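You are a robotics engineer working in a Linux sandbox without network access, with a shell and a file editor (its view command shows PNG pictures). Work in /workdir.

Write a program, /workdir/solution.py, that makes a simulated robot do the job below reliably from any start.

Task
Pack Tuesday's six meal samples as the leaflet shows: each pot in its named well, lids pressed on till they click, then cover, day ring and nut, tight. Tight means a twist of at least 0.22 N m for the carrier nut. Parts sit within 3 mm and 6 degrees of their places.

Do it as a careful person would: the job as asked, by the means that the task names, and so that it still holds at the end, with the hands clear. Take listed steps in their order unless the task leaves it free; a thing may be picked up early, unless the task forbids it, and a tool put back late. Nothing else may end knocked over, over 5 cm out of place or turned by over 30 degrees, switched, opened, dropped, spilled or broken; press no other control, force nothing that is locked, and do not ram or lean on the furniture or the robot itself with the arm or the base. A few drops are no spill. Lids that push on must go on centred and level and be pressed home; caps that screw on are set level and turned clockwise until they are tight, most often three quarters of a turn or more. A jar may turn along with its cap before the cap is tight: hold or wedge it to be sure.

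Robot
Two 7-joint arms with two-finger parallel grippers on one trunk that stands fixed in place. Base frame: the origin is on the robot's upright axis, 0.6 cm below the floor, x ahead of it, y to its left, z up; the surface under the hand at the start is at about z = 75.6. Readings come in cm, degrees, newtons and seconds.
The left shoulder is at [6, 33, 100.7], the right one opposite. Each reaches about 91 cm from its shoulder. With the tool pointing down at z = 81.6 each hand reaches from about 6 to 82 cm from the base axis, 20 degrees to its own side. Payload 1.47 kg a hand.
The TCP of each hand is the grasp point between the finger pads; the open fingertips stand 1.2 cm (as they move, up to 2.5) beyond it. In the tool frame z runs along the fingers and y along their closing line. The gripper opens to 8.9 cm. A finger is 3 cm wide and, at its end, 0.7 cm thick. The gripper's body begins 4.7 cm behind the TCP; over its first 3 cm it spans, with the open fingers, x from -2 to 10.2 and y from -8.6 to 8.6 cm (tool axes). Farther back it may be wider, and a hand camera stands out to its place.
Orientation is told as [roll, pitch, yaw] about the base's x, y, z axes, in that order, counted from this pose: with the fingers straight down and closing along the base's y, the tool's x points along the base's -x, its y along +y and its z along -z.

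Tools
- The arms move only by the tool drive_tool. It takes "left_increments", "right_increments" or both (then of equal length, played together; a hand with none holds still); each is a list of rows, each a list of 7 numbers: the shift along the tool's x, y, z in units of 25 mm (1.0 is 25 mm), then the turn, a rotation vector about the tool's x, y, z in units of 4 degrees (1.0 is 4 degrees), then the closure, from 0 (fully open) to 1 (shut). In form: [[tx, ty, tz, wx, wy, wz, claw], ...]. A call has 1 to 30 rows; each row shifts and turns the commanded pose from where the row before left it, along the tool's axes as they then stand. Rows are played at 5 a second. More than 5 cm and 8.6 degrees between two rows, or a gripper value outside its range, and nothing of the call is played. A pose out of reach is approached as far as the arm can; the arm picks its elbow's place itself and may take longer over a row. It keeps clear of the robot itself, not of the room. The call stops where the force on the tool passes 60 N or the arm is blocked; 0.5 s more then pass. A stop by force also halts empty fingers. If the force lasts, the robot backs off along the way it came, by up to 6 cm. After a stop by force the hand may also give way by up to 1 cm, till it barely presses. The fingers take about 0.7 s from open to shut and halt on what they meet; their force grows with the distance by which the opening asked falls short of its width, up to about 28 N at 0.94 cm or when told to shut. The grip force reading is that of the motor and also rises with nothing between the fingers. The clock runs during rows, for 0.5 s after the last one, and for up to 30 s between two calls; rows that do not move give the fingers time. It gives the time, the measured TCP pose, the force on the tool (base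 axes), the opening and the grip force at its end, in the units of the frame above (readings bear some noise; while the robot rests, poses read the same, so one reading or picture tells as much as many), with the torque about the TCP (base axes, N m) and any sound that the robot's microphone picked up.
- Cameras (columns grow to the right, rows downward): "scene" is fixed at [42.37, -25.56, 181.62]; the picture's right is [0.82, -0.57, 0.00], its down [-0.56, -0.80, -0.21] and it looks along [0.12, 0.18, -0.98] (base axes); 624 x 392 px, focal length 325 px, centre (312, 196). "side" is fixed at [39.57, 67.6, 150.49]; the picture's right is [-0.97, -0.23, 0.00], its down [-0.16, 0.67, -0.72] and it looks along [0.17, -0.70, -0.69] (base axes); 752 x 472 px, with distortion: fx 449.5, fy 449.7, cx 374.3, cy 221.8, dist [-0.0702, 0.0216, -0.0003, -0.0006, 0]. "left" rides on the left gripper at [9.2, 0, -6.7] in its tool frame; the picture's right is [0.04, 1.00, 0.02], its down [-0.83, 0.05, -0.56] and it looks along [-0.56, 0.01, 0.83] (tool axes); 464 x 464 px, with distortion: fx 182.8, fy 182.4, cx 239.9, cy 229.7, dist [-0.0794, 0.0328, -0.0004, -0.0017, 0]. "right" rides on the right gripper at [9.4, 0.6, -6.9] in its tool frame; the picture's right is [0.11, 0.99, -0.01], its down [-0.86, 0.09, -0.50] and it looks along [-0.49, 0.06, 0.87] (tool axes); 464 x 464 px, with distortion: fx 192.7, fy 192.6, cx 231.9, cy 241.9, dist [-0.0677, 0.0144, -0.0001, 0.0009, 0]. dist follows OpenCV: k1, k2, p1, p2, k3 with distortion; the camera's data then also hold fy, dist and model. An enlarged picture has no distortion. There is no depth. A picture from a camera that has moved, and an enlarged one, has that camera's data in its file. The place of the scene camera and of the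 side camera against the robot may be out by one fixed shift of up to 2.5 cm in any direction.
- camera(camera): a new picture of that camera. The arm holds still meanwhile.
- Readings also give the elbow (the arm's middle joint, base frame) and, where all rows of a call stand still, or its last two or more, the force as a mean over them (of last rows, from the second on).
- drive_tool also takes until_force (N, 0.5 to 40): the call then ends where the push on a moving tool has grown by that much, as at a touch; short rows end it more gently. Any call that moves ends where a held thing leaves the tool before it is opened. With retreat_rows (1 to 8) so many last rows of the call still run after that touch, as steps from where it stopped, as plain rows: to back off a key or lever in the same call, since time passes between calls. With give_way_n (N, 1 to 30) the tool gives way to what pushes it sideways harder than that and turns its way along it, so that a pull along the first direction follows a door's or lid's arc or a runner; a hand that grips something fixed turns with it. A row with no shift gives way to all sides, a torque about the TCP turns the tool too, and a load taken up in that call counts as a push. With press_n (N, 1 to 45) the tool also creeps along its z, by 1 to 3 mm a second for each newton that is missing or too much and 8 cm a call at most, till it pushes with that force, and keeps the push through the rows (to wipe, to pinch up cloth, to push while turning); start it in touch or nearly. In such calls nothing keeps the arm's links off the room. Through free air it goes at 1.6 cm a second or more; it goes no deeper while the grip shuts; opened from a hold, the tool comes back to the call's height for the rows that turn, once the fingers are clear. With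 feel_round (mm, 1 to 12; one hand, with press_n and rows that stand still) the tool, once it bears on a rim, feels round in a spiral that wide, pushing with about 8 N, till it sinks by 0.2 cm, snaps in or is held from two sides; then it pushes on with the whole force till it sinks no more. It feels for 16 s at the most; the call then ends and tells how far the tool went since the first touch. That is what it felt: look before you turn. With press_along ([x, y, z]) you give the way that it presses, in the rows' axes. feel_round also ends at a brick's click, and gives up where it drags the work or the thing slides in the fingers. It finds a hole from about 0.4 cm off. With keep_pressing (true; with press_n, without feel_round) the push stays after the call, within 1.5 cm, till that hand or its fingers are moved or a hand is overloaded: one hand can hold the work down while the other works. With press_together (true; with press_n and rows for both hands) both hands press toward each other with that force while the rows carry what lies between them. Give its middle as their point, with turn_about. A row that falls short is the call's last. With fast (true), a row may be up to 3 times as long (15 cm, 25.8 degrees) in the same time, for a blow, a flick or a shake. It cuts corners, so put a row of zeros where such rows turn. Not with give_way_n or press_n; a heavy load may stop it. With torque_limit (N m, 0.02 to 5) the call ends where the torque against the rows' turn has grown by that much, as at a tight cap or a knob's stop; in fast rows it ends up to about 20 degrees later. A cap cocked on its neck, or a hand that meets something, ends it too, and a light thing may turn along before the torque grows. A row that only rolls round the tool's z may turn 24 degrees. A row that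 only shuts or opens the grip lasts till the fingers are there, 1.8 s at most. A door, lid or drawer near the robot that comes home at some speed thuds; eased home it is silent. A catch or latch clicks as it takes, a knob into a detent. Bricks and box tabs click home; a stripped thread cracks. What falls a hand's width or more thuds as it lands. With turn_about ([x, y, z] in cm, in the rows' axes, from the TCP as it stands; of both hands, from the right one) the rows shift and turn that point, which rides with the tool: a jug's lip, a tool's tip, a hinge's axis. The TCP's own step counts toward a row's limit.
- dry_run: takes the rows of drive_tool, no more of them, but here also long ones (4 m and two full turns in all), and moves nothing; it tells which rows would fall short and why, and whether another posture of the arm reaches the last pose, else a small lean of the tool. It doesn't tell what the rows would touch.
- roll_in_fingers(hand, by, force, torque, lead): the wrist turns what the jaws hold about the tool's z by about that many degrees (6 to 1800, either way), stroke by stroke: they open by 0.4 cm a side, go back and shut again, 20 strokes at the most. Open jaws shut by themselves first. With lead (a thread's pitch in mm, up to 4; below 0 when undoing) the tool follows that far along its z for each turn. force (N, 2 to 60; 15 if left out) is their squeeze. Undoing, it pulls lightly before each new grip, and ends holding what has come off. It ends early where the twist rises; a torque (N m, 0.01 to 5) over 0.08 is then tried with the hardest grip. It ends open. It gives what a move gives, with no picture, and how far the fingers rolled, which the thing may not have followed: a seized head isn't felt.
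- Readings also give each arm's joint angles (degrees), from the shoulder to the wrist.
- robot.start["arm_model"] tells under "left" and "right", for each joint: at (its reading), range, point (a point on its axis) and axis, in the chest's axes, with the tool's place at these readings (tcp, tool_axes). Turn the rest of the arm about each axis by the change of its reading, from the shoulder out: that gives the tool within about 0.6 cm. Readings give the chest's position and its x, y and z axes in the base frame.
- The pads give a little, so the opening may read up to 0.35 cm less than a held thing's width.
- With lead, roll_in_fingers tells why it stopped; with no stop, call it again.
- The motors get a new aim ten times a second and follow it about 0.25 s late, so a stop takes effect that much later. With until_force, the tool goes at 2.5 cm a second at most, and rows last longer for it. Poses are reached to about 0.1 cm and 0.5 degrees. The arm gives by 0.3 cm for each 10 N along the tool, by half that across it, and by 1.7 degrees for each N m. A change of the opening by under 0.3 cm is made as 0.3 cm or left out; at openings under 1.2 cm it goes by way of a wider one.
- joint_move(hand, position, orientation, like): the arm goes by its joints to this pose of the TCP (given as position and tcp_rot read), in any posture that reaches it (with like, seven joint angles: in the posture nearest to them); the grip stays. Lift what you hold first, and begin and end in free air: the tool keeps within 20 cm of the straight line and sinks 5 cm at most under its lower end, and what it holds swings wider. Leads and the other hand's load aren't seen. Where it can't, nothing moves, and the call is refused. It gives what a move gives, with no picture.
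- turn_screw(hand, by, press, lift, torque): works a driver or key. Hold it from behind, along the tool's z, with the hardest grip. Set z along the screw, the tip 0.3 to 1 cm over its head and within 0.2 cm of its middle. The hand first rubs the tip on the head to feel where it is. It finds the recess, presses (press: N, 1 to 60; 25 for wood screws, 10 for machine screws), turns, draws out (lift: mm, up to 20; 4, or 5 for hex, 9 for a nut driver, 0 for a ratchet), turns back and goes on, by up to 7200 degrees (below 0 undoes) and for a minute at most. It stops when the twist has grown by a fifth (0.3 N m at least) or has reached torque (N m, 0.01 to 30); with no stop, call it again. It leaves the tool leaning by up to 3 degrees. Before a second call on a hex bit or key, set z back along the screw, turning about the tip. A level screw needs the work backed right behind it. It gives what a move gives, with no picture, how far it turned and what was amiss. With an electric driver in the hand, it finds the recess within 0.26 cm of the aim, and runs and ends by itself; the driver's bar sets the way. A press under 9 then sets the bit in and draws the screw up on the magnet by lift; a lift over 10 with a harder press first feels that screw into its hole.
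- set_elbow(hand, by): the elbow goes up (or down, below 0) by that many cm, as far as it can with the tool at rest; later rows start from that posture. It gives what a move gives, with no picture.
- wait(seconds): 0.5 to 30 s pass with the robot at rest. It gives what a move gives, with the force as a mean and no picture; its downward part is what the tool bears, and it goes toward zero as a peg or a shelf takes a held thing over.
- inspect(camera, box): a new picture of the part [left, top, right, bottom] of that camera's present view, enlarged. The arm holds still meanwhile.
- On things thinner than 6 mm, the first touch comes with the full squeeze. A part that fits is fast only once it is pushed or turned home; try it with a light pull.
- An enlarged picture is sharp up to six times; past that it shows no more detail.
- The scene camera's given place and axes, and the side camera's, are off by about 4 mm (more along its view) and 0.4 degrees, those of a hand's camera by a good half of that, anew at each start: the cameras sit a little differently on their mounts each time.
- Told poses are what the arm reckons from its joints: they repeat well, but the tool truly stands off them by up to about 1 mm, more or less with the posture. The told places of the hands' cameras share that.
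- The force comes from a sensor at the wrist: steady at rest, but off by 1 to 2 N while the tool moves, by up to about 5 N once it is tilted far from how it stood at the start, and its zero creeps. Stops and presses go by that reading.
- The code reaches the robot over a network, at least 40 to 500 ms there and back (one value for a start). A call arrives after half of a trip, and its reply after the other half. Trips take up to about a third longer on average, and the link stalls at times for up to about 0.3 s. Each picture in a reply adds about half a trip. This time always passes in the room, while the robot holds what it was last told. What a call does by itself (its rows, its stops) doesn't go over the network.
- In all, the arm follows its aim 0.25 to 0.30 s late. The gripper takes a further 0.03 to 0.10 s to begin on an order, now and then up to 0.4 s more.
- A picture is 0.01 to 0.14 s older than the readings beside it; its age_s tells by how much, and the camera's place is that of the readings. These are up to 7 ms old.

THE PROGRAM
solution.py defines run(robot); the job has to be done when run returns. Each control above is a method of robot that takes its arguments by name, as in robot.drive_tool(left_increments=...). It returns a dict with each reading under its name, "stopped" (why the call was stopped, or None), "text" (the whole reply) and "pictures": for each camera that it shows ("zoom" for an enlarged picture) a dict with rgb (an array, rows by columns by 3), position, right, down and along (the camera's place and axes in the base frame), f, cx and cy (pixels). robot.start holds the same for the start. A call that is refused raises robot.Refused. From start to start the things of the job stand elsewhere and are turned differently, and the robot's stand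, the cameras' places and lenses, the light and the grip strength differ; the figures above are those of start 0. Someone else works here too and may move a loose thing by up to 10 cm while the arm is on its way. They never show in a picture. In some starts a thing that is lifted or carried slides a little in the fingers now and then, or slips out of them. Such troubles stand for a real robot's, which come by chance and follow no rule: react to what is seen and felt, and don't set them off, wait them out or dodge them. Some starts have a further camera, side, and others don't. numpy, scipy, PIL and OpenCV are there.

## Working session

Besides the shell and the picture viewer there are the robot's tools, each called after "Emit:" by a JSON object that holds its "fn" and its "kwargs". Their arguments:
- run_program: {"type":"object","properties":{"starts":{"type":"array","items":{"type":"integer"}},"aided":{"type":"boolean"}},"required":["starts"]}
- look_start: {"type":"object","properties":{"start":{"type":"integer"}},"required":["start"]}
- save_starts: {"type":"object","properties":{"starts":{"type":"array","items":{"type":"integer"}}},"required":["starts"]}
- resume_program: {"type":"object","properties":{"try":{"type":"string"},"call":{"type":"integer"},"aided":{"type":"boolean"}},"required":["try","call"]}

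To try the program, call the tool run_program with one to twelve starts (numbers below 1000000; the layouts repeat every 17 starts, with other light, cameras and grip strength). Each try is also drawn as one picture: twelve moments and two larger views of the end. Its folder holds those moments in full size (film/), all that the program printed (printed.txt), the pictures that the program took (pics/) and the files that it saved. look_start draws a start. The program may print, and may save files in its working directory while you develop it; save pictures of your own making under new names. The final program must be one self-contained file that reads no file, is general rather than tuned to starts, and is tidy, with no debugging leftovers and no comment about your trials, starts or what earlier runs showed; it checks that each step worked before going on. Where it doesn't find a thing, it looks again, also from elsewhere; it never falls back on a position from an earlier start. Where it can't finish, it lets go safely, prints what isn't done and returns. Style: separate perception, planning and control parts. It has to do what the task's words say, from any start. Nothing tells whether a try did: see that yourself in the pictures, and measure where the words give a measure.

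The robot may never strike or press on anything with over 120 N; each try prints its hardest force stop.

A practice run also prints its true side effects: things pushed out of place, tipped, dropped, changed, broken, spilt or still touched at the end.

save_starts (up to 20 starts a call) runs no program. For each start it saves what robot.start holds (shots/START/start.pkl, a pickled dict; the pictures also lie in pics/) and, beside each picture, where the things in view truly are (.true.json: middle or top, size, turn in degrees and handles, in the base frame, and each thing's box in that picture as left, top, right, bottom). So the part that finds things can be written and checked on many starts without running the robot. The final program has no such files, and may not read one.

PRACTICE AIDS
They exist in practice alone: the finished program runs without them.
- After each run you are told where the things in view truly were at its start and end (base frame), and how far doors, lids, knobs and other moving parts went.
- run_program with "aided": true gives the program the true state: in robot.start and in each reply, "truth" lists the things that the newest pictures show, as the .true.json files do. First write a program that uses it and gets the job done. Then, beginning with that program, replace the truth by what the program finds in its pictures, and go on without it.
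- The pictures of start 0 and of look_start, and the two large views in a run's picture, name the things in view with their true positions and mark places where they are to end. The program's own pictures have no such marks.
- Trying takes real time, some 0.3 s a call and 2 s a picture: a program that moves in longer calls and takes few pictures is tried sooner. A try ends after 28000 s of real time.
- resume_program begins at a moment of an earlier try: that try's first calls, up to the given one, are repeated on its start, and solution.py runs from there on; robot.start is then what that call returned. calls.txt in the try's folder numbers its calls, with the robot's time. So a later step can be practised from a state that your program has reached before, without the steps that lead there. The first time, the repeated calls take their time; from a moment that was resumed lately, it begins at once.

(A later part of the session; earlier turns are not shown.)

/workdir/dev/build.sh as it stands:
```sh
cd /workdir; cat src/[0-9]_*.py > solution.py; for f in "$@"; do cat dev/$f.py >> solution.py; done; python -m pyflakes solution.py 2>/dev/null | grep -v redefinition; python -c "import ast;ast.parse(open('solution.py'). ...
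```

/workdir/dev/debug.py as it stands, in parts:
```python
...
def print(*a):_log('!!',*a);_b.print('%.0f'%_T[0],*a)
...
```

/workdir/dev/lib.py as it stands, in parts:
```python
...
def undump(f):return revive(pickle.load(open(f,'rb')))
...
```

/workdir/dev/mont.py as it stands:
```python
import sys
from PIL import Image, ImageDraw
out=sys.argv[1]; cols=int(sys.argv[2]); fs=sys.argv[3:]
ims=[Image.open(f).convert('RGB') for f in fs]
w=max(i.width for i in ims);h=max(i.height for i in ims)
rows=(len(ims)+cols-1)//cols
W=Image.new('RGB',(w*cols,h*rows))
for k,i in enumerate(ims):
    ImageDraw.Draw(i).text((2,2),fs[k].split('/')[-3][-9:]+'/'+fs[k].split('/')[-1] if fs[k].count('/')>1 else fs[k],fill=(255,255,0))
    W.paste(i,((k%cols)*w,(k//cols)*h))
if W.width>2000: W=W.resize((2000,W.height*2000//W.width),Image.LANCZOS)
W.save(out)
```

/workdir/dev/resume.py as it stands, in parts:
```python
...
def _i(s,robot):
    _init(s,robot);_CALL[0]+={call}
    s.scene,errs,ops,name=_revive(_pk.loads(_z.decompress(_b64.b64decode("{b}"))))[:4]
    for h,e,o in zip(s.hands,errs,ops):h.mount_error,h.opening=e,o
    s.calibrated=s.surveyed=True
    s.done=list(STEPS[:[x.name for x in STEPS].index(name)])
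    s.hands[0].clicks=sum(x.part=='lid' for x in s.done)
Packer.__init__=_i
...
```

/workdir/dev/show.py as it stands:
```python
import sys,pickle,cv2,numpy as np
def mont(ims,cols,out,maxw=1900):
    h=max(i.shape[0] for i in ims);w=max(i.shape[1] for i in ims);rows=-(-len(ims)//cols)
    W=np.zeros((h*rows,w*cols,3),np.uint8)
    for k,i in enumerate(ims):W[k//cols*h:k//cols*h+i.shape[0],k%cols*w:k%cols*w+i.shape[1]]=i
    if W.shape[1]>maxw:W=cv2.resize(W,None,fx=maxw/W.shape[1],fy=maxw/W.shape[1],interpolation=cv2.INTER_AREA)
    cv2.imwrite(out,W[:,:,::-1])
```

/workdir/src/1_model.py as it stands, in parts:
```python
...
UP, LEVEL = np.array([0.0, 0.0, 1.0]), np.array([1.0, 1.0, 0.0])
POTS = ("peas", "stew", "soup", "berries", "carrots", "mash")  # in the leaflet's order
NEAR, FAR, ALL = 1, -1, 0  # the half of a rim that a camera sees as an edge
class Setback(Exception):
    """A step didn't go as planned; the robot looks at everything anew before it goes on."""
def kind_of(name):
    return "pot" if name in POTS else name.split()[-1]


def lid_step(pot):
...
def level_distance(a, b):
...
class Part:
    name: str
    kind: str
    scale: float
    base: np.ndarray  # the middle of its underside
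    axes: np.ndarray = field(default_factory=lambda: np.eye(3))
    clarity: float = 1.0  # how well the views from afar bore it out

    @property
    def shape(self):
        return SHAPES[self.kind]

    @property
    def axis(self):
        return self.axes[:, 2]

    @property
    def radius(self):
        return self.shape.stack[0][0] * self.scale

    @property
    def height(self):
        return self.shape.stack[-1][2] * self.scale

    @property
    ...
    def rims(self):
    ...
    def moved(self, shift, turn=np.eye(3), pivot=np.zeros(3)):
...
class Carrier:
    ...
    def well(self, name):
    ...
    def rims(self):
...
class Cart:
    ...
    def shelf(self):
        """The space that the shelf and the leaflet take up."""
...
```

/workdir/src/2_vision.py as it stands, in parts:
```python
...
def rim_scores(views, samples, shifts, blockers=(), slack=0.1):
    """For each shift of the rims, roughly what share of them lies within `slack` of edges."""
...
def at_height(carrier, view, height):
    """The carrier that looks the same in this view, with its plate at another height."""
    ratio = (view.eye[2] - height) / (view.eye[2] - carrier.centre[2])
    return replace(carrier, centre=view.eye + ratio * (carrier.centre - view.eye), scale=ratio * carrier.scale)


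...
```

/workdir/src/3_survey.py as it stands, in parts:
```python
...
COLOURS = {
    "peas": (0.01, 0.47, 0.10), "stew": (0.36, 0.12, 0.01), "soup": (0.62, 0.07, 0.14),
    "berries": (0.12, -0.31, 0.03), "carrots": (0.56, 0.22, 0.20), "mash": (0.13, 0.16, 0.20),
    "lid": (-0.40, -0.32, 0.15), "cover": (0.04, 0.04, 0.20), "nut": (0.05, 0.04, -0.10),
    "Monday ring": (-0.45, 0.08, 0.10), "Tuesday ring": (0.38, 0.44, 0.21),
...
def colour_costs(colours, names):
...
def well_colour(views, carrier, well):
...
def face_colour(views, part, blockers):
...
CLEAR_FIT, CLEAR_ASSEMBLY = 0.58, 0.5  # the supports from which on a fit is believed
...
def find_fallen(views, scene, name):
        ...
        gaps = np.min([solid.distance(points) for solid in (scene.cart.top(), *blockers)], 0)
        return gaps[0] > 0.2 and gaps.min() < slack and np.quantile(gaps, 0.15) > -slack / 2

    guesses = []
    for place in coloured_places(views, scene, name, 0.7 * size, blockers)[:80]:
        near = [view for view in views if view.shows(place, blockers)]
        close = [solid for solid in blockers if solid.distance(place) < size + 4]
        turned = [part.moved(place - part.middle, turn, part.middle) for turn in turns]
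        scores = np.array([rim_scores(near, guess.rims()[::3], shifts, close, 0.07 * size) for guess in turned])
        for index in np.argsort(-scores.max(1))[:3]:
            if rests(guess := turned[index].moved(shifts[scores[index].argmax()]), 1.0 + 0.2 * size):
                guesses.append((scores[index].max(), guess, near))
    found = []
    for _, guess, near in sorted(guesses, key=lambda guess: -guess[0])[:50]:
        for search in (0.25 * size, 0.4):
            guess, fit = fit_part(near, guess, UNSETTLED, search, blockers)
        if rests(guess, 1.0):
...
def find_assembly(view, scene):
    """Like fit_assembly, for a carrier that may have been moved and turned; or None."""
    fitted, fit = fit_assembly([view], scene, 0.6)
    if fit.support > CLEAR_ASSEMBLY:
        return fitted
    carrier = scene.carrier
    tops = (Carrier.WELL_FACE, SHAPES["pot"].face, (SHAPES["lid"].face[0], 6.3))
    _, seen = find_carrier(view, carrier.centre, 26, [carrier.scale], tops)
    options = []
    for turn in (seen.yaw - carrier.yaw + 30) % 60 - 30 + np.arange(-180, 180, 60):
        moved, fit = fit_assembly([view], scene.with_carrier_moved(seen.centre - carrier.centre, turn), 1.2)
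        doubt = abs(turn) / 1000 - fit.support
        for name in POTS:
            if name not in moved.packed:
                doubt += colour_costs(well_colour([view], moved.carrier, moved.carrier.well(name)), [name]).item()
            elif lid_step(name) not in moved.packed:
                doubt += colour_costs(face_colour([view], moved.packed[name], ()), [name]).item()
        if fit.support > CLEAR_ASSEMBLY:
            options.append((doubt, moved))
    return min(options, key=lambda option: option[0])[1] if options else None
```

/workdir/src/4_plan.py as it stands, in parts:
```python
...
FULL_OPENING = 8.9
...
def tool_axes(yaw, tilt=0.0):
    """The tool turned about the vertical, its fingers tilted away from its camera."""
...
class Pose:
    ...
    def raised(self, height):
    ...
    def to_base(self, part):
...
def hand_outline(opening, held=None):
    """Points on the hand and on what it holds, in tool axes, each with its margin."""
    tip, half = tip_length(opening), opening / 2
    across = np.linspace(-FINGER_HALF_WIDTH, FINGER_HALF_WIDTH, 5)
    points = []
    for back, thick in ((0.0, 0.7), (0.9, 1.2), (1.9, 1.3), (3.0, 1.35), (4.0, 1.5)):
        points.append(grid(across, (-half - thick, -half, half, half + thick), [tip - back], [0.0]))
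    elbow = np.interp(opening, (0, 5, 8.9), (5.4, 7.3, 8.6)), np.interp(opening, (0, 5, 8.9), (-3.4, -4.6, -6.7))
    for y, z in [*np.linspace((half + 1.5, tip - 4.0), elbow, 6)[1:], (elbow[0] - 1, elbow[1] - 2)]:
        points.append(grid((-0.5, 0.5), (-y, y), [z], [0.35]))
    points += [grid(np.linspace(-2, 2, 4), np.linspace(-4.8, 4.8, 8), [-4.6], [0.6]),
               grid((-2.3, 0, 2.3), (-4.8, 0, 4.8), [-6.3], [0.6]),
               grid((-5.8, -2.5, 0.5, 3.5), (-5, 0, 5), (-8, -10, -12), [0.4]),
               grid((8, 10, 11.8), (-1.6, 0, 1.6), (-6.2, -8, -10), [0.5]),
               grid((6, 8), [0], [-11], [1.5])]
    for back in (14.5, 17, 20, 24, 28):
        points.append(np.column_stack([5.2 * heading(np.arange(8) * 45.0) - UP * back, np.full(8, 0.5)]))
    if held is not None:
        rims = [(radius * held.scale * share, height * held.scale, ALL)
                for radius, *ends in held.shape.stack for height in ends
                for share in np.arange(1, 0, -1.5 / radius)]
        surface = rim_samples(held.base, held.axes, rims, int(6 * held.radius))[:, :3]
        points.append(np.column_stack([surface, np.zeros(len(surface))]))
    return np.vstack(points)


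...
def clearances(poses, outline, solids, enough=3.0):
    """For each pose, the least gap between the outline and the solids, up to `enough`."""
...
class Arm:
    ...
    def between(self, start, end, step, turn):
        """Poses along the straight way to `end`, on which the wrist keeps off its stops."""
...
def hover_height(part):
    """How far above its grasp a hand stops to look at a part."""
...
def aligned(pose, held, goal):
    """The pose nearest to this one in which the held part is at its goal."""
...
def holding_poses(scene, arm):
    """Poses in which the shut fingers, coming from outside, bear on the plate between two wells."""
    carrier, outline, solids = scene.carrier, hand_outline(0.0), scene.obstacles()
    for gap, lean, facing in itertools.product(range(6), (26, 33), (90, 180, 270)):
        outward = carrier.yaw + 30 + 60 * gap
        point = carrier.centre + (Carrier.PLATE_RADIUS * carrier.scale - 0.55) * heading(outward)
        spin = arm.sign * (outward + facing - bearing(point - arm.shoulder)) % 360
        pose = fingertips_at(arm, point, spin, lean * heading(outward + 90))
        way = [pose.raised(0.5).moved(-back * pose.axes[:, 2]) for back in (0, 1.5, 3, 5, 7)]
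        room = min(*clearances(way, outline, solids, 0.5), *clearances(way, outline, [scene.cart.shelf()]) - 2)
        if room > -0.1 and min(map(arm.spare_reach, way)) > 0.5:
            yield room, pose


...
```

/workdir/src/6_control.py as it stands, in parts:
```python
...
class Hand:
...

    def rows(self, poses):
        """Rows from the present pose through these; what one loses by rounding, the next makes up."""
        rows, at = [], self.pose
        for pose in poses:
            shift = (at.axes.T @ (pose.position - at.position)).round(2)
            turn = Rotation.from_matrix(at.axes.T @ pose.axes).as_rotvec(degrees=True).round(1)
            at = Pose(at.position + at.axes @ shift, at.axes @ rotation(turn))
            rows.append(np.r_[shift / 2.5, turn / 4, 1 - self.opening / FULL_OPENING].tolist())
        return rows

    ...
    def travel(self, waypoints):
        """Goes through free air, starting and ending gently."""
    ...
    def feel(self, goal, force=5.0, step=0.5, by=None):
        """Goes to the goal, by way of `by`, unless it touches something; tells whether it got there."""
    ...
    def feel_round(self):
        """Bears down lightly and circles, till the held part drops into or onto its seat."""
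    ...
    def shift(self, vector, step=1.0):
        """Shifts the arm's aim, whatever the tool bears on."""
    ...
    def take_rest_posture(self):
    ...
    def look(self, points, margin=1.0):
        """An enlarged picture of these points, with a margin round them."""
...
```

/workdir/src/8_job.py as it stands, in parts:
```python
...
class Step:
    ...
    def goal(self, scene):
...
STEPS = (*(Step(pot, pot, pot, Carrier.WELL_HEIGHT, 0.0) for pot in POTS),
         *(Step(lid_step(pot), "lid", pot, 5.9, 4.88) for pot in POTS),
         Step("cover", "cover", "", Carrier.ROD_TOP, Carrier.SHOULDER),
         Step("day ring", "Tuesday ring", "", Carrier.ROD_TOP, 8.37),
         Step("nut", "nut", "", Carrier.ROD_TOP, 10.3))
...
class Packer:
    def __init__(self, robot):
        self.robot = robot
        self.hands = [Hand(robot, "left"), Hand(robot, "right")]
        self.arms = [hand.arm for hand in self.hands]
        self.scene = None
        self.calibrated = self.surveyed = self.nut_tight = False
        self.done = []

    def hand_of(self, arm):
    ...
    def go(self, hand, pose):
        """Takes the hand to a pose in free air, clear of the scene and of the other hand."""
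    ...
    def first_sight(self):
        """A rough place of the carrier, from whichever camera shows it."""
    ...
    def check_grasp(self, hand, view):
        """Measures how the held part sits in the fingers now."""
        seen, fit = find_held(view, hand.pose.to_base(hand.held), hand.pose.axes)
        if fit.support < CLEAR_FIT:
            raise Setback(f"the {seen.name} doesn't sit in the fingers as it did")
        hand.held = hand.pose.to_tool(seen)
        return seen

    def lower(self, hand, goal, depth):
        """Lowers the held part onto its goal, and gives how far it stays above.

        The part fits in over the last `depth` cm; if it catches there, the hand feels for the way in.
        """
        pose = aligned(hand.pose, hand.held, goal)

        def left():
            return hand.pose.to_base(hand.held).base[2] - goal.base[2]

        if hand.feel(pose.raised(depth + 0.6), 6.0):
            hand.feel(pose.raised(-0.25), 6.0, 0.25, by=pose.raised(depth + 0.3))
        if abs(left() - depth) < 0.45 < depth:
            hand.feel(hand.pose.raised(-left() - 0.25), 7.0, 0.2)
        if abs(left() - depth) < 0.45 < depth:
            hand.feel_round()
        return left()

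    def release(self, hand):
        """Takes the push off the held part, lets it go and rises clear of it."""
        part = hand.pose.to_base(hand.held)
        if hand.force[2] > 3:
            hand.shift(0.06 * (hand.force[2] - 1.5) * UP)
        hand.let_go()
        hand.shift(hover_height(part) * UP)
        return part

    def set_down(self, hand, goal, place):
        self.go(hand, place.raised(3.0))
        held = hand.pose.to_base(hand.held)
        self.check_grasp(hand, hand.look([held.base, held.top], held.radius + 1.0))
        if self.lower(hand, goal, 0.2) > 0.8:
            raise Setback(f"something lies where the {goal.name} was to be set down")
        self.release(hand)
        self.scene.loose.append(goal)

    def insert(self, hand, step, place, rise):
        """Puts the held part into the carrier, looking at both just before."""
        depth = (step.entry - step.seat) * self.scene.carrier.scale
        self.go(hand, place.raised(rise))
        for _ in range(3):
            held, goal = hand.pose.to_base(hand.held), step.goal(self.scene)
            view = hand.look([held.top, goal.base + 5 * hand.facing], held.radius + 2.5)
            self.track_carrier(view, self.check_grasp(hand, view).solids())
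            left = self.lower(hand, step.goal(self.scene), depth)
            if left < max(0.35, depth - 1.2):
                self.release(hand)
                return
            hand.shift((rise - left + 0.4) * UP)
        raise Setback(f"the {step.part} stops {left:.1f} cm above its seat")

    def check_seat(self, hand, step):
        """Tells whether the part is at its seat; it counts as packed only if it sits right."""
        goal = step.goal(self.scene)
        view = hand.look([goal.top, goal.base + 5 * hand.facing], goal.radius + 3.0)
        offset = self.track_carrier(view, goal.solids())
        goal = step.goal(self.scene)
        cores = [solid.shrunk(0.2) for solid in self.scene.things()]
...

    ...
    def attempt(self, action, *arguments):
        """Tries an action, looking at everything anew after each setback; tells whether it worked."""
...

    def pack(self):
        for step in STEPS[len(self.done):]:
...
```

```bash
cd /workdir && grep -E "CAL|!!|FALLEN|TRUE|FIT pick nut|PLAN nut|draw_" runs/027_start4/log.txt | cut -c1-200; grep -hE "FALLEN|TRUE" runs/027_start{2,5,9,12,13}/log.txt | cut -c1-200
```

```text
 18    37 CAL [64.69  6.24 78.22] 33.4 0.985 [ 0.52  0.45 -1.55 -0.62 -0.7  -0.23] sup 0.49
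 18    37 !! Setback: the views of the carrier don't agree.
 36    79 CAL [59.28  6.25 76.2 ] 34.4 1.000 [-0.08  0.11 -0.07 -0.04 -0.02  0.17] sup 0.93
 47   104 CAL [59.31  6.28 76.2 ] 34.5 1.001 [ 0.18 -0.12 -0.24 -0.08 -0.13  0.17] sup 0.92
313   635 !! dropped cover 16 18
313   635 !! Setback: test drop.
364   740 PLAN nut right cost 1.5 tilt 20 spins 24 73 [ 77.01 -18.08  75.47] [59.16  6.28 86.5 ] True
366   746 FIT pick nut [-0.01  0.04 -0.01] lean 0.0 sup 0.94 117 [ 77.   -18.04  75.46]
371   755 !! dropped nut 7 19
371   755 !! Setback: test drop.
393   801 FALLEN nut None
393   801 PLAN nut right cost 0.3 tilt 0 spins 72 72 [ 72.88 -39.95  74.98] [59.2   6.25 86.5 ] True
396   822 FIT pick nut [ 0.4  -0.54  0.  ] lean 0.0 sup 0.42 117 [ 73.28 -40.5   74.98]
396   822 !! Setback: the nut isn't where it was.
419   870 FALLEN nut None
419   870 !! Setback: the nut isn't to be seen.
442   935 FALLEN nut None
442   935 PLAN nut right cost 0.2 tilt 0 spins 31 30 [ 72.3  -38.33  74.97] [59.19  6.23 86.5 ] True
445   958 FIT pick nut [ 0.2  -0.49  0.  ] lean 0.0 sup 0.29 117 [ 72.5  -38.82  74.98]
445   958 !! Setback: the nut isn't where it was.
468  1008 FALLEN nut (array([79.09, -5.31, 76.38]), 64, 0.69)
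468  1008 !! Setback: no hand can bring the nut to its place.
490  1087 FALLEN nut (array([80.03, -6.03, 76.21]), 92, 0.63)
490  1087 !! Setback: no hand can bring the nut to its place.
515  1179 FALLEN nut None
515  1179 PLAN nut right cost 0.2 tilt 0 spins 248 252 [ 72.53 -37.81  74.98] [59.17  6.21 86.5 ] True
520  1207 FIT pick nut [ 0.35 -0.24  0.  ] lean 0.0 sup 0.13 117 [ 72.88 -38.05  74.98]
520  1207 !! Setback: the nut isn't where it was.
524  1219 !! Not done: nut
159   301 TRUE carrots sample pot [52.4, -0.2, 79.2] tilt 71
162   316 FALLEN carrots (array([52.21, -0.08, 79.29]), 71, 0.74)
103   203 TRUE soup sample pot [42.0, 12.5, 78.7] tilt 69
106   217 FALLEN soup (array([42.  , 12.48, 78.65]), 69, 0.74)
368   728 TRUE carrier cover [51.1, 27.9, 76.0] tilt 4
102   224 TRUE soup sample pot [58.5, 15.3, 80.5] tilt 70
105   240 FALLEN soup (array([58.42, 15.28, 80.53]), 70, 0.75)
310   542 TRUE carrier cover [63.5, 33.6, 77.7] tilt 5
296   566 TRUE carrier cover [56.3, 17.0, 77.1] tilt 4
351   674 TRUE carrier nut [61.0, -12.2, 76.2] tilt 180
```

```bash
cd /workdir && grep -H "slipped" runs/0{1[5-9],2[0-7]}*/printed.txt | cut -c1-140; ls -d runs/0{1[5-9],2[0-7]}* | wc -l; grep -h "Setback" runs/02[2-4]*/printed.txt | sed -E 's/^[0-9]+ //' | sort | uniq -c | sort -rn
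```

```text
runs/016_start0/printed.txt:628 cover: the cover slipped out of the left hand
runs/016_start14/printed.txt:106 peas: the peas slipped out of the right hand
runs/016_start23/printed.txt:126 stew: the stew slipped out of the left hand
runs/020_start14/printed.txt:157 Setback: the soup slipped out of the left hand.
runs/020_start14/printed.txt:270 Setback: the carrots slipped out of the right hand.
runs/022_start14/printed.txt:152 Setback: the stew slipped out of the left hand.
runs/022_start36/printed.txt:157 Setback: the stew slipped out of the left hand.
runs/023_start105/printed.txt:Setback: the peas slipped out of the right hand.
runs/023_start107/printed.txt:Setback: the mash slipped out of the left hand.
runs/024_start108/printed.txt:186 Setback: the berries slipped out of the right hand.
runs/024_start111/printed.txt:490 Setback: the cover slipped out of the left hand.
runs/024_start111/printed.txt:541 Setback: the cover slipped out of the left hand.
runs/024_start120/printed.txt:177 Setback: the peas slipped out of the left hand.
runs/027_start2/printed.txt:265 Setback: the carrots slipped out of the left hand.
64
      3 Setback: the lid isn't where it was.
      3 Setback: the berries isn't where it was.
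      2 Setback: the stew slipped out of the left hand.
      2 Setback: the lid on the stew didn't click.
      2 Setback: the cover slipped out of the left hand.
      1 Setback: the views of the carrier don't agree.
      1 Setback: the soup isn't where it was.
      1 Setback: the peas slipped out of the right hand.
      1 Setback: the peas slipped out of the left hand.
      1 Setback: the mash slipped out of the left hand.
      1 Setback: the mash doesn't sit in the fingers as it did.
      1 Setback: the fingers read 4.6 cm, not the width of the lid.
      1 Setback: the cover isn't where it was.
      1 Setback: the carrots isn't where it was.
      1 Setback: the berries slipped out of the right hand.
```

```bash
cd /workdir && cat > dev/t19.py <<'EOF'
from lib import *
ims=[]
for r in sorted(glob.glob('runs/024*'))[:8]:
    V,sc,names=undump(sorted(glob.glob(r+'/*_survey.pkl'))[0])
    v=V[-1];ims.append(cv2.resize(v.picture['rgb'],(480,480),interpolation=cv2.INTER_AREA))
cv2.imwrite('out/leaf.png',np.vstack([np.hstack(ims[:4]),np.hstack(ims[4:])])[:,:,::-1])
EOF
python dev/t19.py; ls out | head -80 | tr '\n' ' '
```

```text
a.png banked_023.py carriers.pkl cols.pkl f.png leaf.png m1.jpg m1.png m2.png m3.png scenes.pkl 
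```

View /workdir/out/leaf.png

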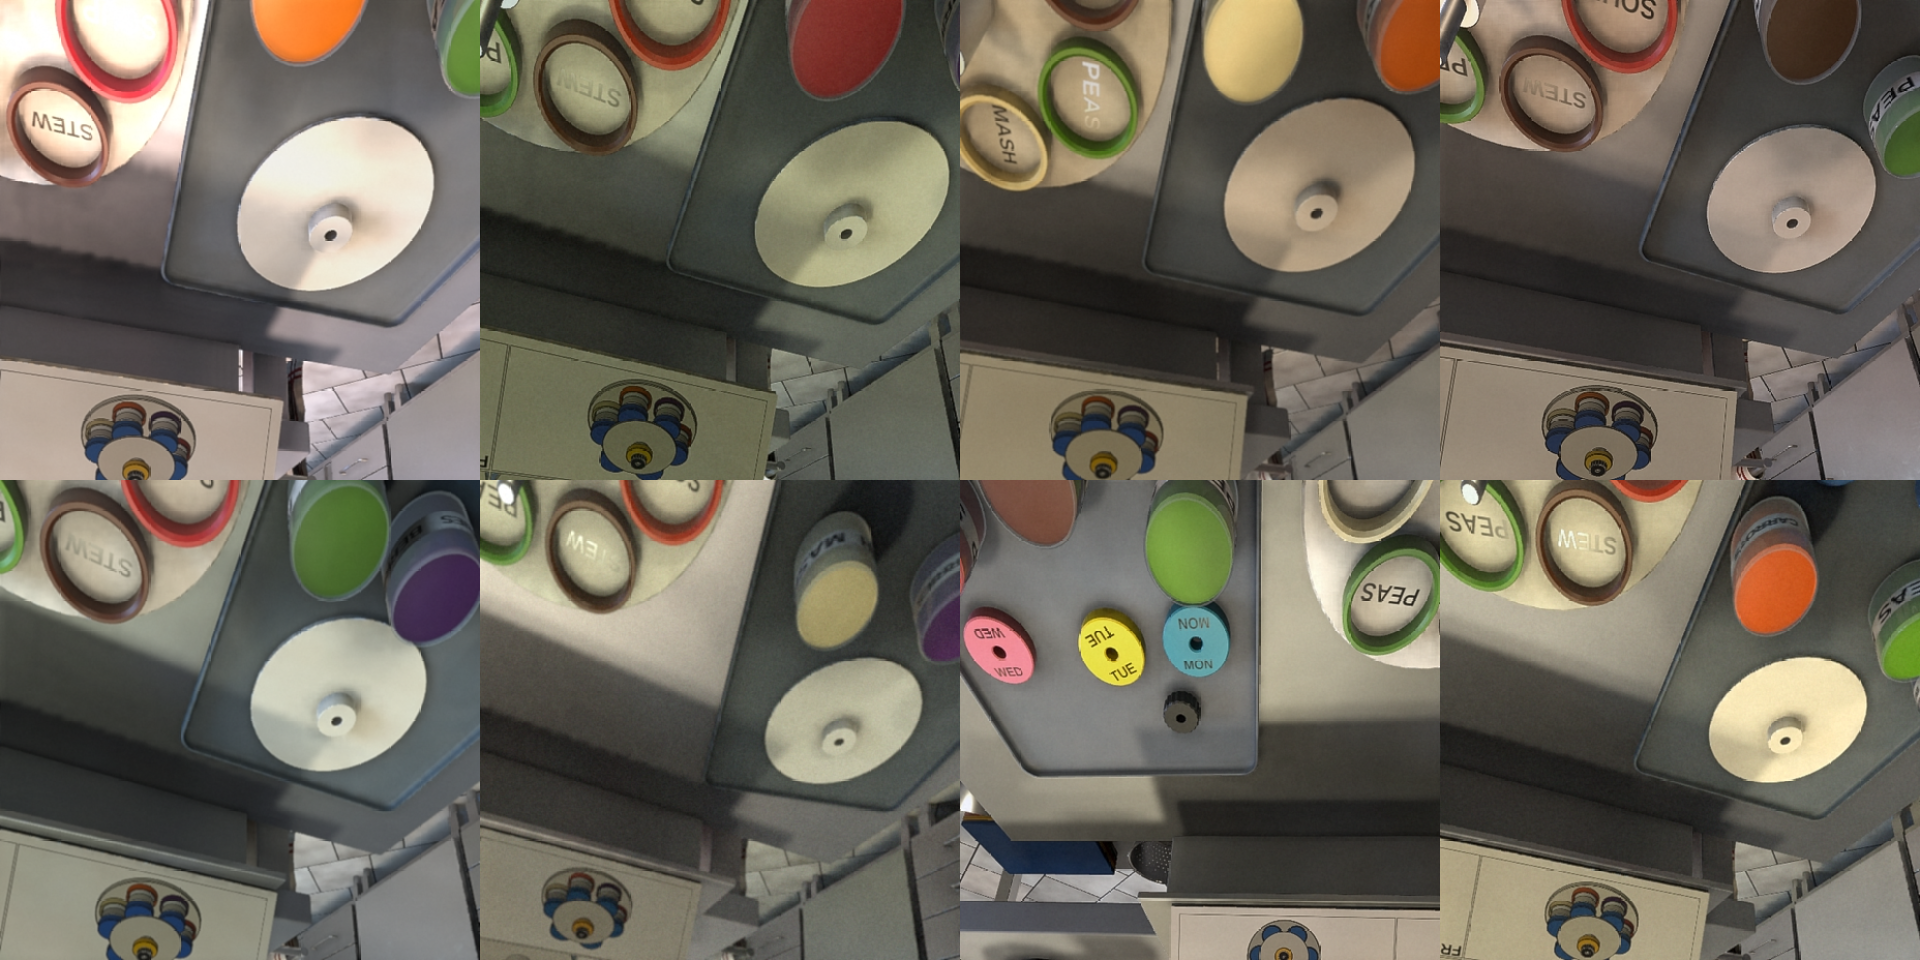

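```bash
cd /workdir && cat > dev/x4.py <<'EOF'

def run(robot):
    p=Packer(robot)
    for h in p.hands:h.take_rest_posture()
    c=p.first_sight().centre
    h=min(p.hands,key=lambda h:level_distance(h.arm.shoulder,c))
    h.travel([Pose(np.array([c[0]-14,c[1],100.]),tool_axes(15*h.arm.sign,35))])
    t=c+[24,0,24]
    v=h.look(np.array([t+[0,24,0],t-[0,24,0]]),1)
    cv2.imwrite('leaflet.png',v.picture['rgb'][:,:,::-1])
EOF
bash dev/build.sh x4
```

```text
(no output)
```

Emit:
{"fn": "run_program", "kwargs": {"starts": [1,7,16,20,1003,51011], "aided": true}}

```text
start 1: the program ran to its end; ended at 13 s after 6 calls; force stops 0; side effects: none; picture: runs/028_start1/film.png
truly, at the start (base frame, cm): sample carrier middle [57.4, 19.5, 80.0], turned -73.0 degrees; soup sample pot middle [50.1, 1.3, 77.4], turned -102.0 degrees; stew sample pot middle [50.7, -6.5, 77.4], turned -3.0 degrees; peas sample pot middle [47.4, 43.9, 77.4], turned -148.0 degrees; mash sample pot middle [50.8, -14.1, 77.4], turned 36.0 degrees; carrots sample pot middle [49.0, 33.3, 77.4], turned 83.0 degrees; berries sample pot middle [49.1, 50.5, 77.4], turned -39.0 degrees; carrier cover middle [59.6, 43.7, 75.6], turned -35.0 degrees; tuesday ring middle [61.3, -5.5, 75.3], turned 168.0 degrees; sample lid middle [42.4, 33.2, 75.5], turned 136.0 degrees; sample lid middle [39.8, 50.8, 75.5], turned 106.0 degrees; sample lid middle [41.1, 40.8, 75.5], turned -74.0 degrees; sample lid middle [43.4, -14.9, 75.5], turned 3.0 degrees; sample lid middle [42.5, 1.8, 75.5], turned 146.0 degrees; sample lid middle [42.3, -6.3, 75.5], turned -116.0 degrees; carrier nut middle [66.9, 0.6, 75.6], turned 176.0 degrees
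truly, at the end (base frame, cm): sample carrier middle [57.4, 19.5, 80.0], turned -73.0 degrees; soup sample pot middle [50.1, 1.3, 77.4], turned -102.0 degrees; stew sample pot middle [50.7, -6.5, 77.4], turned -3.0 degrees; peas sample pot middle [47.4, 43.9, 77.4], turned -148.0 degrees; mash sample pot middle [50.8, -14.1, 77.4], turned 36.0 degrees; carrots sample pot middle [49.0, 33.3, 77.4], turned 83.0 degrees; berries sample pot middle [49.1, 50.5, 77.4], turned -39.0 degrees; carrier cover middle [59.6, 43.7, 75.6], turned -35.0 degrees; tuesday ring middle [61.3, -5.5, 75.3], turned 168.0 degrees; sample lid middle [42.4, 33.2, 75.5], turned 136.0 degrees; sample lid middle [39.8, 50.8, 75.5], turned 106.0 degrees; sample lid middle [41.1, 40.8, 75.5], turned -74.0 degrees; sample lid middle [43.4, -14.9, 75.5], turned 3.0 degrees; sample lid middle [42.5, 1.8, 75.5], turned 146.0 degrees; sample lid middle [42.3, -6.3, 75.5], turned -116.0 degrees; carrier nut middle [66.9, 0.6, 75.6], turned 176.0 degrees

start 7: the program ran to its end; ended at 12 s after 6 calls; force stops 0; side effects: none; picture: runs/028_start7/film.png
truly, at the start (base frame, cm): sample carrier middle [62.6, 14.9, 82.3], turned -87.0 degrees; soup sample pot middle [59.1, 30.6, 79.5], turned 74.0 degrees; stew sample pot middle [56.8, 47.4, 79.5], turned -49.0 degrees; peas sample pot middle [60.0, -0.9, 79.5], turned 52.0 degrees; mash sample pot middle [61.2, -18.7, 79.5], turned 69.0 degrees; carrots sample pot middle [61.8, -10.1, 79.5], turned 1.0 degrees; berries sample pot middle [55.9, 38.2, 79.5], turned -95.0 degrees; carrier cover middle [70.3, 41.3, 77.4], turned 101.0 degrees; tuesday ring middle [71.5, -9.3, 77.1], turned -150.0 degrees; sample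 lid middle [49.4, 30.9, 77.3], turned -153.0 degrees; sample lid middle [46.9, 47.9, 77.3], turned -30.0 degrees; sample lid middle [47.7, 38.1, 77.3], turned 111.0 degrees; sample lid middle [52.8, -20.7, 77.3], turned 116.0 degrees; sample lid middle [50.4, -2.7, 77.3], turned 27.0 degrees; sample lid middle [53.8, -10.6, 77.3], turned 96.0 degrees; carrier nut middle [76.6, -4.4, 77.4], turned 110.0 degrees
truly, at the end (base frame, cm): sample carrier middle [62.6, 14.9, 82.3], turned -87.0 degrees; soup sample pot middle [59.1, 30.6, 79.5], turned 74.0 degrees; stew sample pot middle [56.8, 47.4, 79.5], turned -49.0 degrees; peas sample pot middle [60.0, -0.9, 79.5], turned 52.0 degrees; mash sample pot middle [61.2, -18.7, 79.5], turned 69.0 degrees; carrots sample pot middle [61.8, -10.1, 79.5], turned 1.0 degrees; berries sample pot middle [55.9, 38.2, 79.5], turned -95.0 degrees; carrier cover middle [70.3, 41.3, 77.4], turned 101.0 degrees; tuesday ring middle [71.5, -9.3, 77.1], turned -150.0 degrees; sample lid middle [49.4, 30.9, 77.3], turned -153.0 degrees; sample lid middle [46.9, 47.9, 77.3], turned -30.0 degrees; sample lid middle [47.7, 38.1, 77.3], turned 111.0 degrees; sample lid middle [52.8, -20.7, 77.3], turned 116.0 degrees; sample lid middle [50.4, -2.7, 77.3], turned 27.0 degrees; sample lid middle [53.8, -10.6, 77.3], turned 96.0 degrees; carrier nut middle [76.6, -4.4, 77.4], turned 110.0 degrees

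start 16: the program ran to its end; ended at 11 s after 6 calls; force stops 0; side effects: none; picture: runs/028_start16/film.png
truly, at the start (base frame, cm): sample carrier middle [47.3, 10.3, 81.6], turned -97.0 degrees; soup sample pot middle [45.6, -5.5, 78.8], turned 171.0 degrees; stew sample pot middle [42.4, 34.9, 78.8], turned -102.0 degrees; peas sample pot middle [41.7, -22.1, 78.8], turned -15.0 degrees; mash sample pot middle [44.7, 26.1, 78.8], turned -77.0 degrees; carrots sample pot middle [41.3, 45.6, 78.8], turned -173.0 degrees; berries sample pot middle [42.9, -12.9, 78.8], turned -18.0 degrees; carrier cover middle [56.6, -21.4, 76.8], turned -147.0 degrees; tuesday ring middle [55.1, 34.3, 76.5], turned -6.0 degrees; sample lid middle [32.3, -22.1, 76.7], turned -28.0 degrees; sample lid middle [35.2, -7.3, 76.7], turned 76.0 degrees; sample lid middle [34.4, -15.4, 76.7], turned -2.0 degrees; sample lid middle [36.3, 26.6, 76.7], turned -8.0 degrees; sample lid middle [34.0, 43.7, 76.7], turned 93.0 degrees; sample lid middle [33.1, 34.1, 76.7], turned -86.0 degrees; carrier nut middle [61.1, 41.0, 76.8], turned 2.0 degrees
truly, at the end (base frame, cm): sample carrier middle [47.3, 10.3, 81.6], turned -97.0 degrees; soup sample pot middle [45.6, -5.5, 78.8], turned 171.0 degrees; stew sample pot middle [42.4, 34.9, 78.8], turned -102.0 degrees; peas sample pot middle [41.7, -22.1, 78.8], turned -15.0 degrees; mash sample pot middle [44.7, 26.1, 78.8], turned -77.0 degrees; carrots sample pot middle [41.3, 45.6, 78.8], turned -173.0 degrees; berries sample pot middle [42.9, -12.9, 78.8], turned -18.0 degrees; carrier cover middle [56.6, -21.4, 76.8], turned -147.0 degrees; tuesday ring middle [55.1, 34.3, 76.5], turned -6.0 degrees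; sample lid middle [32.3, -22.1, 76.7], turned -28.0 degrees; sample lid middle [35.2, -7.3, 76.7], turned 76.0 degrees; sample lid middle [34.4, -15.4, 76.7], turned -2.0 degrees; sample lid middle [36.3, 26.6, 76.7], turned -8.0 degrees; sample lid middle [34.0, 43.7, 76.7], turned 93.0 degrees; sample lid middle [33.1, 34.1, 76.7], turned -86.0 degrees; carrier nut middle [61.1, 41.0, 76.8], turned 2.0 degrees

start 20: the program ran to its end; ended at 11 s after 6 calls; force stops 0; side effects: none; picture: runs/028_start20/film.png
truly, at the start (base frame, cm): sample carrier middle [56.3, 1.9, 80.5], turned -108.0 degrees; soup sample pot middle [58.0, 34.2, 77.6], turned -55.0 degrees; stew sample pot middle [55.3, 17.9, 77.6], turned -175.0 degrees; peas sample pot middle [51.8, -24.7, 77.6], turned -2.0 degrees; mash sample pot middle [53.0, -34.7, 77.6], turned 41.0 degrees; carrots sample pot middle [55.0, -15.6, 77.6], turned -8.0 degrees; berries sample pot middle [55.6, 26.1, 77.6], turned 82.0 degrees; carrier cover middle [67.8, 23.1, 75.6], turned -131.0 degrees; tuesday ring middle [61.2, -25.1, 75.3], turned 87.0 degrees; sample lid middle [44.8, 18.1, 75.5], turned 75.0 degrees; sample lid middle [49.0, 36.3, 75.5], turned -125.0 degrees; sample lid middle [48.2, 28.1, 75.5], turned -165.0 degrees; sample lid middle [43.2, -33.9, 75.5], turned -84.0 degrees; sample lid middle [45.5, -15.1, 75.5], turned -55.0 degrees; sample lid middle [44.1, -25.9, 75.5], turned 97.0 degrees; carrier nut middle [72.2, -18.1, 75.6], turned -11.0 degrees
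truly, at the end (base frame, cm): sample carrier middle [56.3, 1.9, 80.5], turned -108.0 degrees; soup sample pot middle [58.0, 34.2, 77.6], turned -55.0 degrees; stew sample pot middle [55.3, 17.9, 77.6], turned -175.0 degrees; peas sample pot middle [51.8, -24.7, 77.6], turned -2.0 degrees; mash sample pot middle [53.0, -34.7, 77.6], turned 41.0 degrees; carrots sample pot middle [55.0, -15.6, 77.6], turned -8.0 degrees; berries sample pot middle [55.6, 26.1, 77.6], turned 82.0 degrees; carrier cover middle [67.8, 23.1, 75.6], turned -131.0 degrees; tuesday ring middle [61.2, -25.1, 75.3], turned 87.0 degrees; sample lid middle [44.8, 18.1, 75.5], turned 75.0 degrees; sample lid middle [49.0, 36.3, 75.5], turned -125.0 degrees; sample lid middle [48.2, 28.1, 75.5], turned -165.0 degrees; sample lid middle [43.2, -33.9, 75.5], turned -84.0 degrees; sample lid middle [45.5, -15.1, 75.5], turned -55.0 degrees; sample lid middle [44.1, -25.9, 75.5], turned 97.0 degrees; carrier nut middle [72.2, -18.1, 75.6], turned -11.0 degrees

start 1003: the program ran to its end; ended at 11 s after 6 calls; force stops 0; side effects: none; picture: runs/028_start1003/film.png
truly, at the start (base frame, cm): sample carrier middle [62.3, -3.1, 81.9], turned -98.0 degrees; soup sample pot middle [59.2, -29.2, 79.1], turned -14.0 degrees; stew sample pot middle [62.4, 28.2, 79.1], turned 115.0 degrees; peas sample pot middle [61.2, 21.2, 79.1], turned 69.0 degrees; mash sample pot middle [57.7, -19.3, 79.1], turned 122.0 degrees; carrots sample pot middle [59.5, 13.5, 79.1], turned 99.0 degrees; berries sample pot middle [59.6, -36.0, 79.1], turned -124.0 degrees; carrier cover middle [74.6, 16.6, 77.0], turned 121.0 degrees; tuesday ring middle [66.3, -29.8, 76.7], turned -25.0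 degrees; sample lid middle [52.7, 16.2, 76.9], turned -68.0 degrees; sample lid middle [51.9, 33.0, 76.9], turned -55.0 degrees; sample lid middle [54.1, 24.0, 76.9], turned -26.0 degrees; sample lid middle [47.2, -37.1, 76.9], turned -76.0 degrees; sample lid middle [48.4, -20.2, 76.9], turned -153.0 degrees; sample lid middle [48.8, -29.7, 76.9], turned -55.0 degrees; carrier nut middle [77.0, -22.6, 77.0], turned -87.0 degrees
truly, at the end (base frame, cm): sample carrier middle [62.3, -3.1, 81.9], turned -98.0 degrees; soup sample pot middle [59.2, -29.2, 79.1], turned -14.0 degrees; stew sample pot middle [62.4, 28.2, 79.1], turned 115.0 degrees; peas sample pot middle [61.2, 21.2, 79.1], turned 69.0 degrees; mash sample pot middle [57.7, -19.3, 79.1], turned 122.0 degrees; carrots sample pot middle [59.5, 13.5, 79.1], turned 99.0 degrees; berries sample pot middle [59.6, -36.0, 79.1], turned -124.0 degrees; carrier cover middle [74.6, 16.6, 77.0], turned 121.0 degrees; tuesday ring middle [66.3, -29.8, 76.7], turned -25.0 degrees; sample lid middle [52.7, 16.2, 76.9], turned -68.0 degrees; sample lid middle [51.9, 33.0, 76.9], turned -55.0 degrees; sample lid middle [54.1, 24.0, 76.9], turned -26.0 degrees; sample lid middle [47.2, -37.1, 76.9], turned -76.0 degrees; sample lid middle [48.4, -20.2, 76.9], turned -153.0 degrees; sample lid middle [48.8, -29.7, 76.9], turned -55.0 degrees; carrier nut middle [77.0, -22.6, 77.0], turned -87.0 degrees

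start 51011: the program ran to its end; ended at 11 s after 6 calls; force stops 0; side effects: none; picture: runs/028_start51011/film.png
truly, at the start (base frame, cm): sample carrier middle [62.6, 11.5, 82.0], turned -90.0 degrees; soup sample pot middle [59.4, -23.0, 79.2], turned 6.0 degrees; stew sample pot middle [58.3, 44.5, 79.2], turned 133.0 degrees; peas sample pot middle [60.6, 27.2, 79.2], turned -65.0 degrees; mash sample pot middle [61.1, -16.4, 79.2], turned -154.0 degrees; carrots sample pot middle [60.8, -8.2, 79.2], turned 130.0 degrees; berries sample pot middle [60.6, 33.9, 79.2], turned -107.0 degrees; carrier cover middle [72.7, 35.4, 77.2], turned -9.0 degrees; tuesday ring middle [69.5, -16.2, 76.9], turned 24.0 degrees; sample lid middle [52.4, 26.9, 77.1], turned 87.0 degrees; sample lid middle [50.2, 46.6, 77.1], turned -123.0 degrees; sample lid middle [52.0, 36.3, 77.1], turned -41.0 degrees; sample lid middle [51.2, -23.0, 77.1], turned -129.0 degrees; sample lid middle [49.5, -8.2, 77.1], turned 165.0 degrees; sample lid middle [50.6, -15.4, 77.1], turned 27.0 degrees; carrier nut middle [77.7, -11.1, 77.2], turned -23.0 degrees
truly, at the end (base frame, cm): sample carrier middle [62.6, 11.5, 82.0], turned -90.0 degrees; soup sample pot middle [59.4, -23.0, 79.2], turned 6.0 degrees; stew sample pot middle [58.3, 44.5, 79.2], turned 133.0 degrees; peas sample pot middle [60.6, 27.2, 79.2], turned -65.0 degrees; mash sample pot middle [61.1, -16.4, 79.2], turned -154.0 degrees; carrots sample pot middle [60.8, -8.2, 79.2], turned 130.0 degrees; berries sample pot middle [60.6, 33.9, 79.2], turned -107.0 degrees; carrier cover middle [72.7, 35.4, 77.2], turned -9.0 degrees; tuesday ring middle [69.5, -16.2, 76.9], turned 24.0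 degrees; sample lid middle [52.4, 26.9, 77.1], turned 87.0 degrees; sample lid middle [50.2, 46.6, 77.1], turned -123.0 degrees; sample lid middle [52.0, 36.3, 77.1], turned -41.0 degrees; sample lid middle [51.2, -23.0, 77.1], turned -129.0 degrees; sample lid middle [49.5, -8.2, 77.1], turned 165.0 degrees; sample lid middle [50.6, -15.4, 77.1], turned 27.0 degrees; carrier nut middle [77.7, -11.1, 77.2], turned -23.0 degrees
```

```bash
cd /workdir && python dev/mont.py out/leaf2.png 3 runs/028*/leaflet.png
```

```text
(no output)
```

View /workdir/out/leaf2.png

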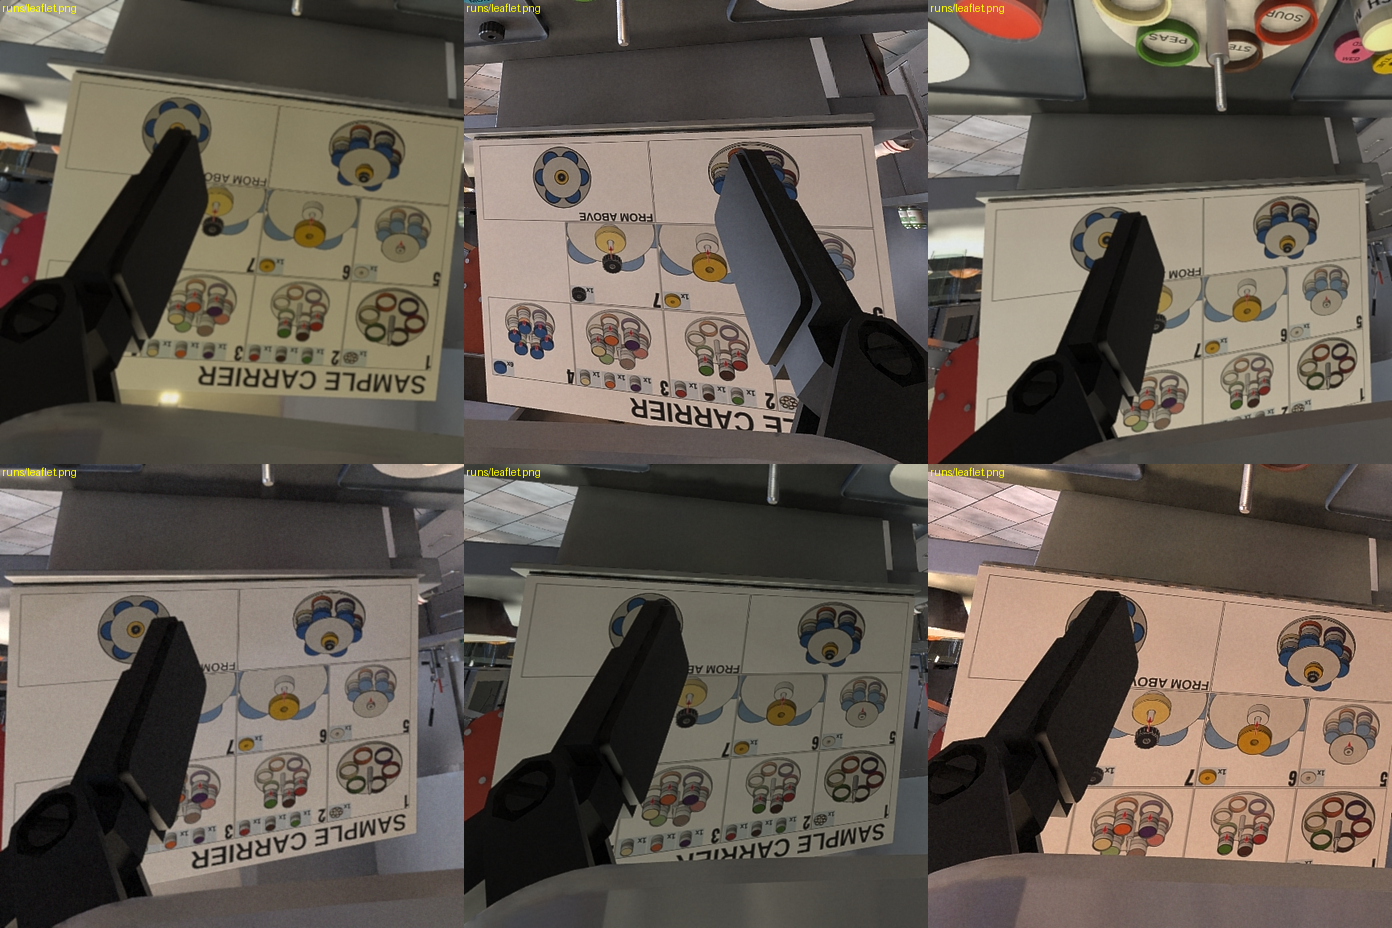

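```bash
cd /workdir && dev/E <<'E'
sub(1,'POTS = ("peas", "stew", "soup", "berries", "carrots", "mash")  # in the leaflet\'s order',
      'POTS = ("peas pot", "stew pot", "soup pot", "berries pot", "carrots pot", "mash pot")  # the leaflet\'s order')
sub(1,'return "pot" if name in POTS else name.split()[-1]','return name.split()[-1]')
between(3,'    "peas": (0.01','    "lid": (','''    "peas pot": (0.01, 0.47, 0.10), "stew pot": (0.36, 0.12, 0.01), "soup pot": (0.62, 0.07, 0.14),
    "berries pot": (0.12, -0.31, 0.03), "carrots pot": (0.56, 0.22, 0.20), "mash pot": (0.13, 0.16, 0.20),
''')
sub(2,'''    return replace(carrier, centre=view.eye + ratio * (carrier.centre - view.eye), scale=ratio * carrier.scale)''',
'''    centre = view.eye + ratio * (carrier.centre - view.eye)
    return replace(carrier, centre=centre, scale=ratio * carrier.scale)''')
sub(3,'''scores = np.array([rim_scores(near, guess.rims()[::3], shifts, close, 0.07 * size) for guess in turned])''',
'''scores = np.array([rim_scores(near, one.rims()[::3], shifts, close, 0.07 * size) for one in turned])''')
between(3,'''            if name not in moved.packed:''','''        if fit.support > CLEAR_ASSEMBLY:
            options''','''            if lid_step(name) not in moved.packed:
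                colour = (face_colour([view], moved.packed[name], ()) if name in moved.packed
                          else well_colour([view], moved.carrier, moved.carrier.well(name)))
                doubt += colour_costs(colour, [name]).item()
''')
sub(4,'''    elbow = np.interp(opening, (0, 5, 8.9), (5.4, 7.3, 8.6)), np.interp(opening, (0, 5, 8.9), (-3.4, -4.6, -6.7))
    for y, z in [*np.linspace((half + 1.5, tip - 4.0), elbow, 6)[1:], (elbow[0] - 1, elbow[1] - 2)]:''',
'''    knuckle = np.array([np.interp(opening, (0, 5, FULL_OPENING), track)
                        for track in ((5.4, 7.3, 8.6), (-3.4, -4.6, -6.7))])
    for y, z in [*np.linspace((half + 1.5, tip - 4.0), knuckle, 6)[1:], knuckle - [1, 2]]:''')
sub(4,'''        room = min(*clearances(way, outline, solids, 0.5), *clearances(way, outline, [scene.cart.shelf()]) - 2)''',
'''        room = min(clearances(way, outline, solids, 0.5).min(),
                   clearances(way, outline, [scene.cart.shelf()]).min() - 2)''')
between(8,'    def lower(self','    def release(self','''    def lower(self, hand, goal, depth):
        """Lowers the held part onto its goal till it touches, slowly over the last `depth` cm."""
        pose = aligned(hand.pose, hand.held, goal)
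        if hand.feel(pose.raised(depth + 0.6), 6.0):
            hand.feel(pose.raised(-0.25), 6.0, 0.25, by=pose.raised(depth + 0.3))

    def ease_in(self, hand, goal, depth):
        """Feels for the way in, if the held part has caught; tells whether it is far enough in to let go."""
        enough = max(0.35, depth - 1.2)
        if enough <= hand.height_over(goal) < depth + 0.45:
            hand.feel(hand.pose.raised(-hand.height_over(goal) - 0.25), 7.0, 0.2)
        if enough <= hand.height_over(goal) < depth + 0.45:
            hand.feel_round()
        return hand.height_over(goal) < enough

''')
sub(8,'''        hand.shift(hover_height(part) * UP)
        return part
''','''        hand.shift(hover_height(part) * UP)
''')
sub(8,'''        if self.lower(hand, goal, 0.2) > 0.8:
''','''        self.lower(hand, goal, 0.2)
        if hand.height_over(goal) > 0.8:
''')
between(8,'''            left = self.lower(hand, step.goal''','    def check_seat','''            self.lower(hand, step.goal(self.scene), depth)
            if self.ease_in(hand, goal, depth):
                self.release(hand)
                return
            hand.shift((rise - hand.height_over(goal) + 0.4) * UP)
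        raise Setback(f"the {step.part} doesn't go into its seat")

''')
sub(6,'''    def rows(self, poses):''','''    @property
    def load(self):
        """The held part, in the base frame."""
        return self.pose.to_base(self.held)

    def height_over(self, goal):
        return self.load.base[2] - goal.base[2]

    def rows(self, poses):''')
sub(8,'hand.pose.to_base(hand.held)','hand.load',0)
sub(8,'''        held = hand.load
        self.check_grasp(hand, hand.look([held.base, held.top], held.radius + 1.0))''','''        self.check_grasp(hand, hand.look([hand.load.base, hand.load.top], goal.radius + 1.0))''')
sub(8,'''            held, goal = hand.load, step.goal(self.scene)
            view = hand.look([held.top, goal.base + 5 * hand.facing], held.radius + 2.5)''','''            goal = step.goal(self.scene)
            view = hand.look([hand.load.top, goal.base + 5 * hand.facing], goal.radius + 2.5)''')
between(8,'    def pack(self):',None,'''    def pack(self, steps):
        """Takes the steps in their order, and gives those that are left undone."""
        undone = list(itertools.dropwhile(lambda step: self.attempt(self.do, step), steps))
        self.attempt(self.withdraw)
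        return undone


def run(robot):
    if undone := Packer(robot).pack(STEPS):
        print("Not done: " + ", ".join(step.name for step in undone))
    else:
        print("All is packed and the nut is tight.")
''')
sub(8,'''        self.done = []
''','')
sub('/workdir/dev/resume.py','''    s.hands[0].clicks''','''    s.pack=lambda steps:Packer.pack(s,steps[len(s.done):])
    s.hands[0].clicks''')
E
python dev/lint.py
```

```text
UNDEFINED self in top 190
UNDEFINED self in top 285
unused globals set()
unused members set()
unknown attributes {'Refused', 'drive_tool', 'start', 'joint_move', 'camera', 'inspect'}
long rc/8_job.py 154 112
```

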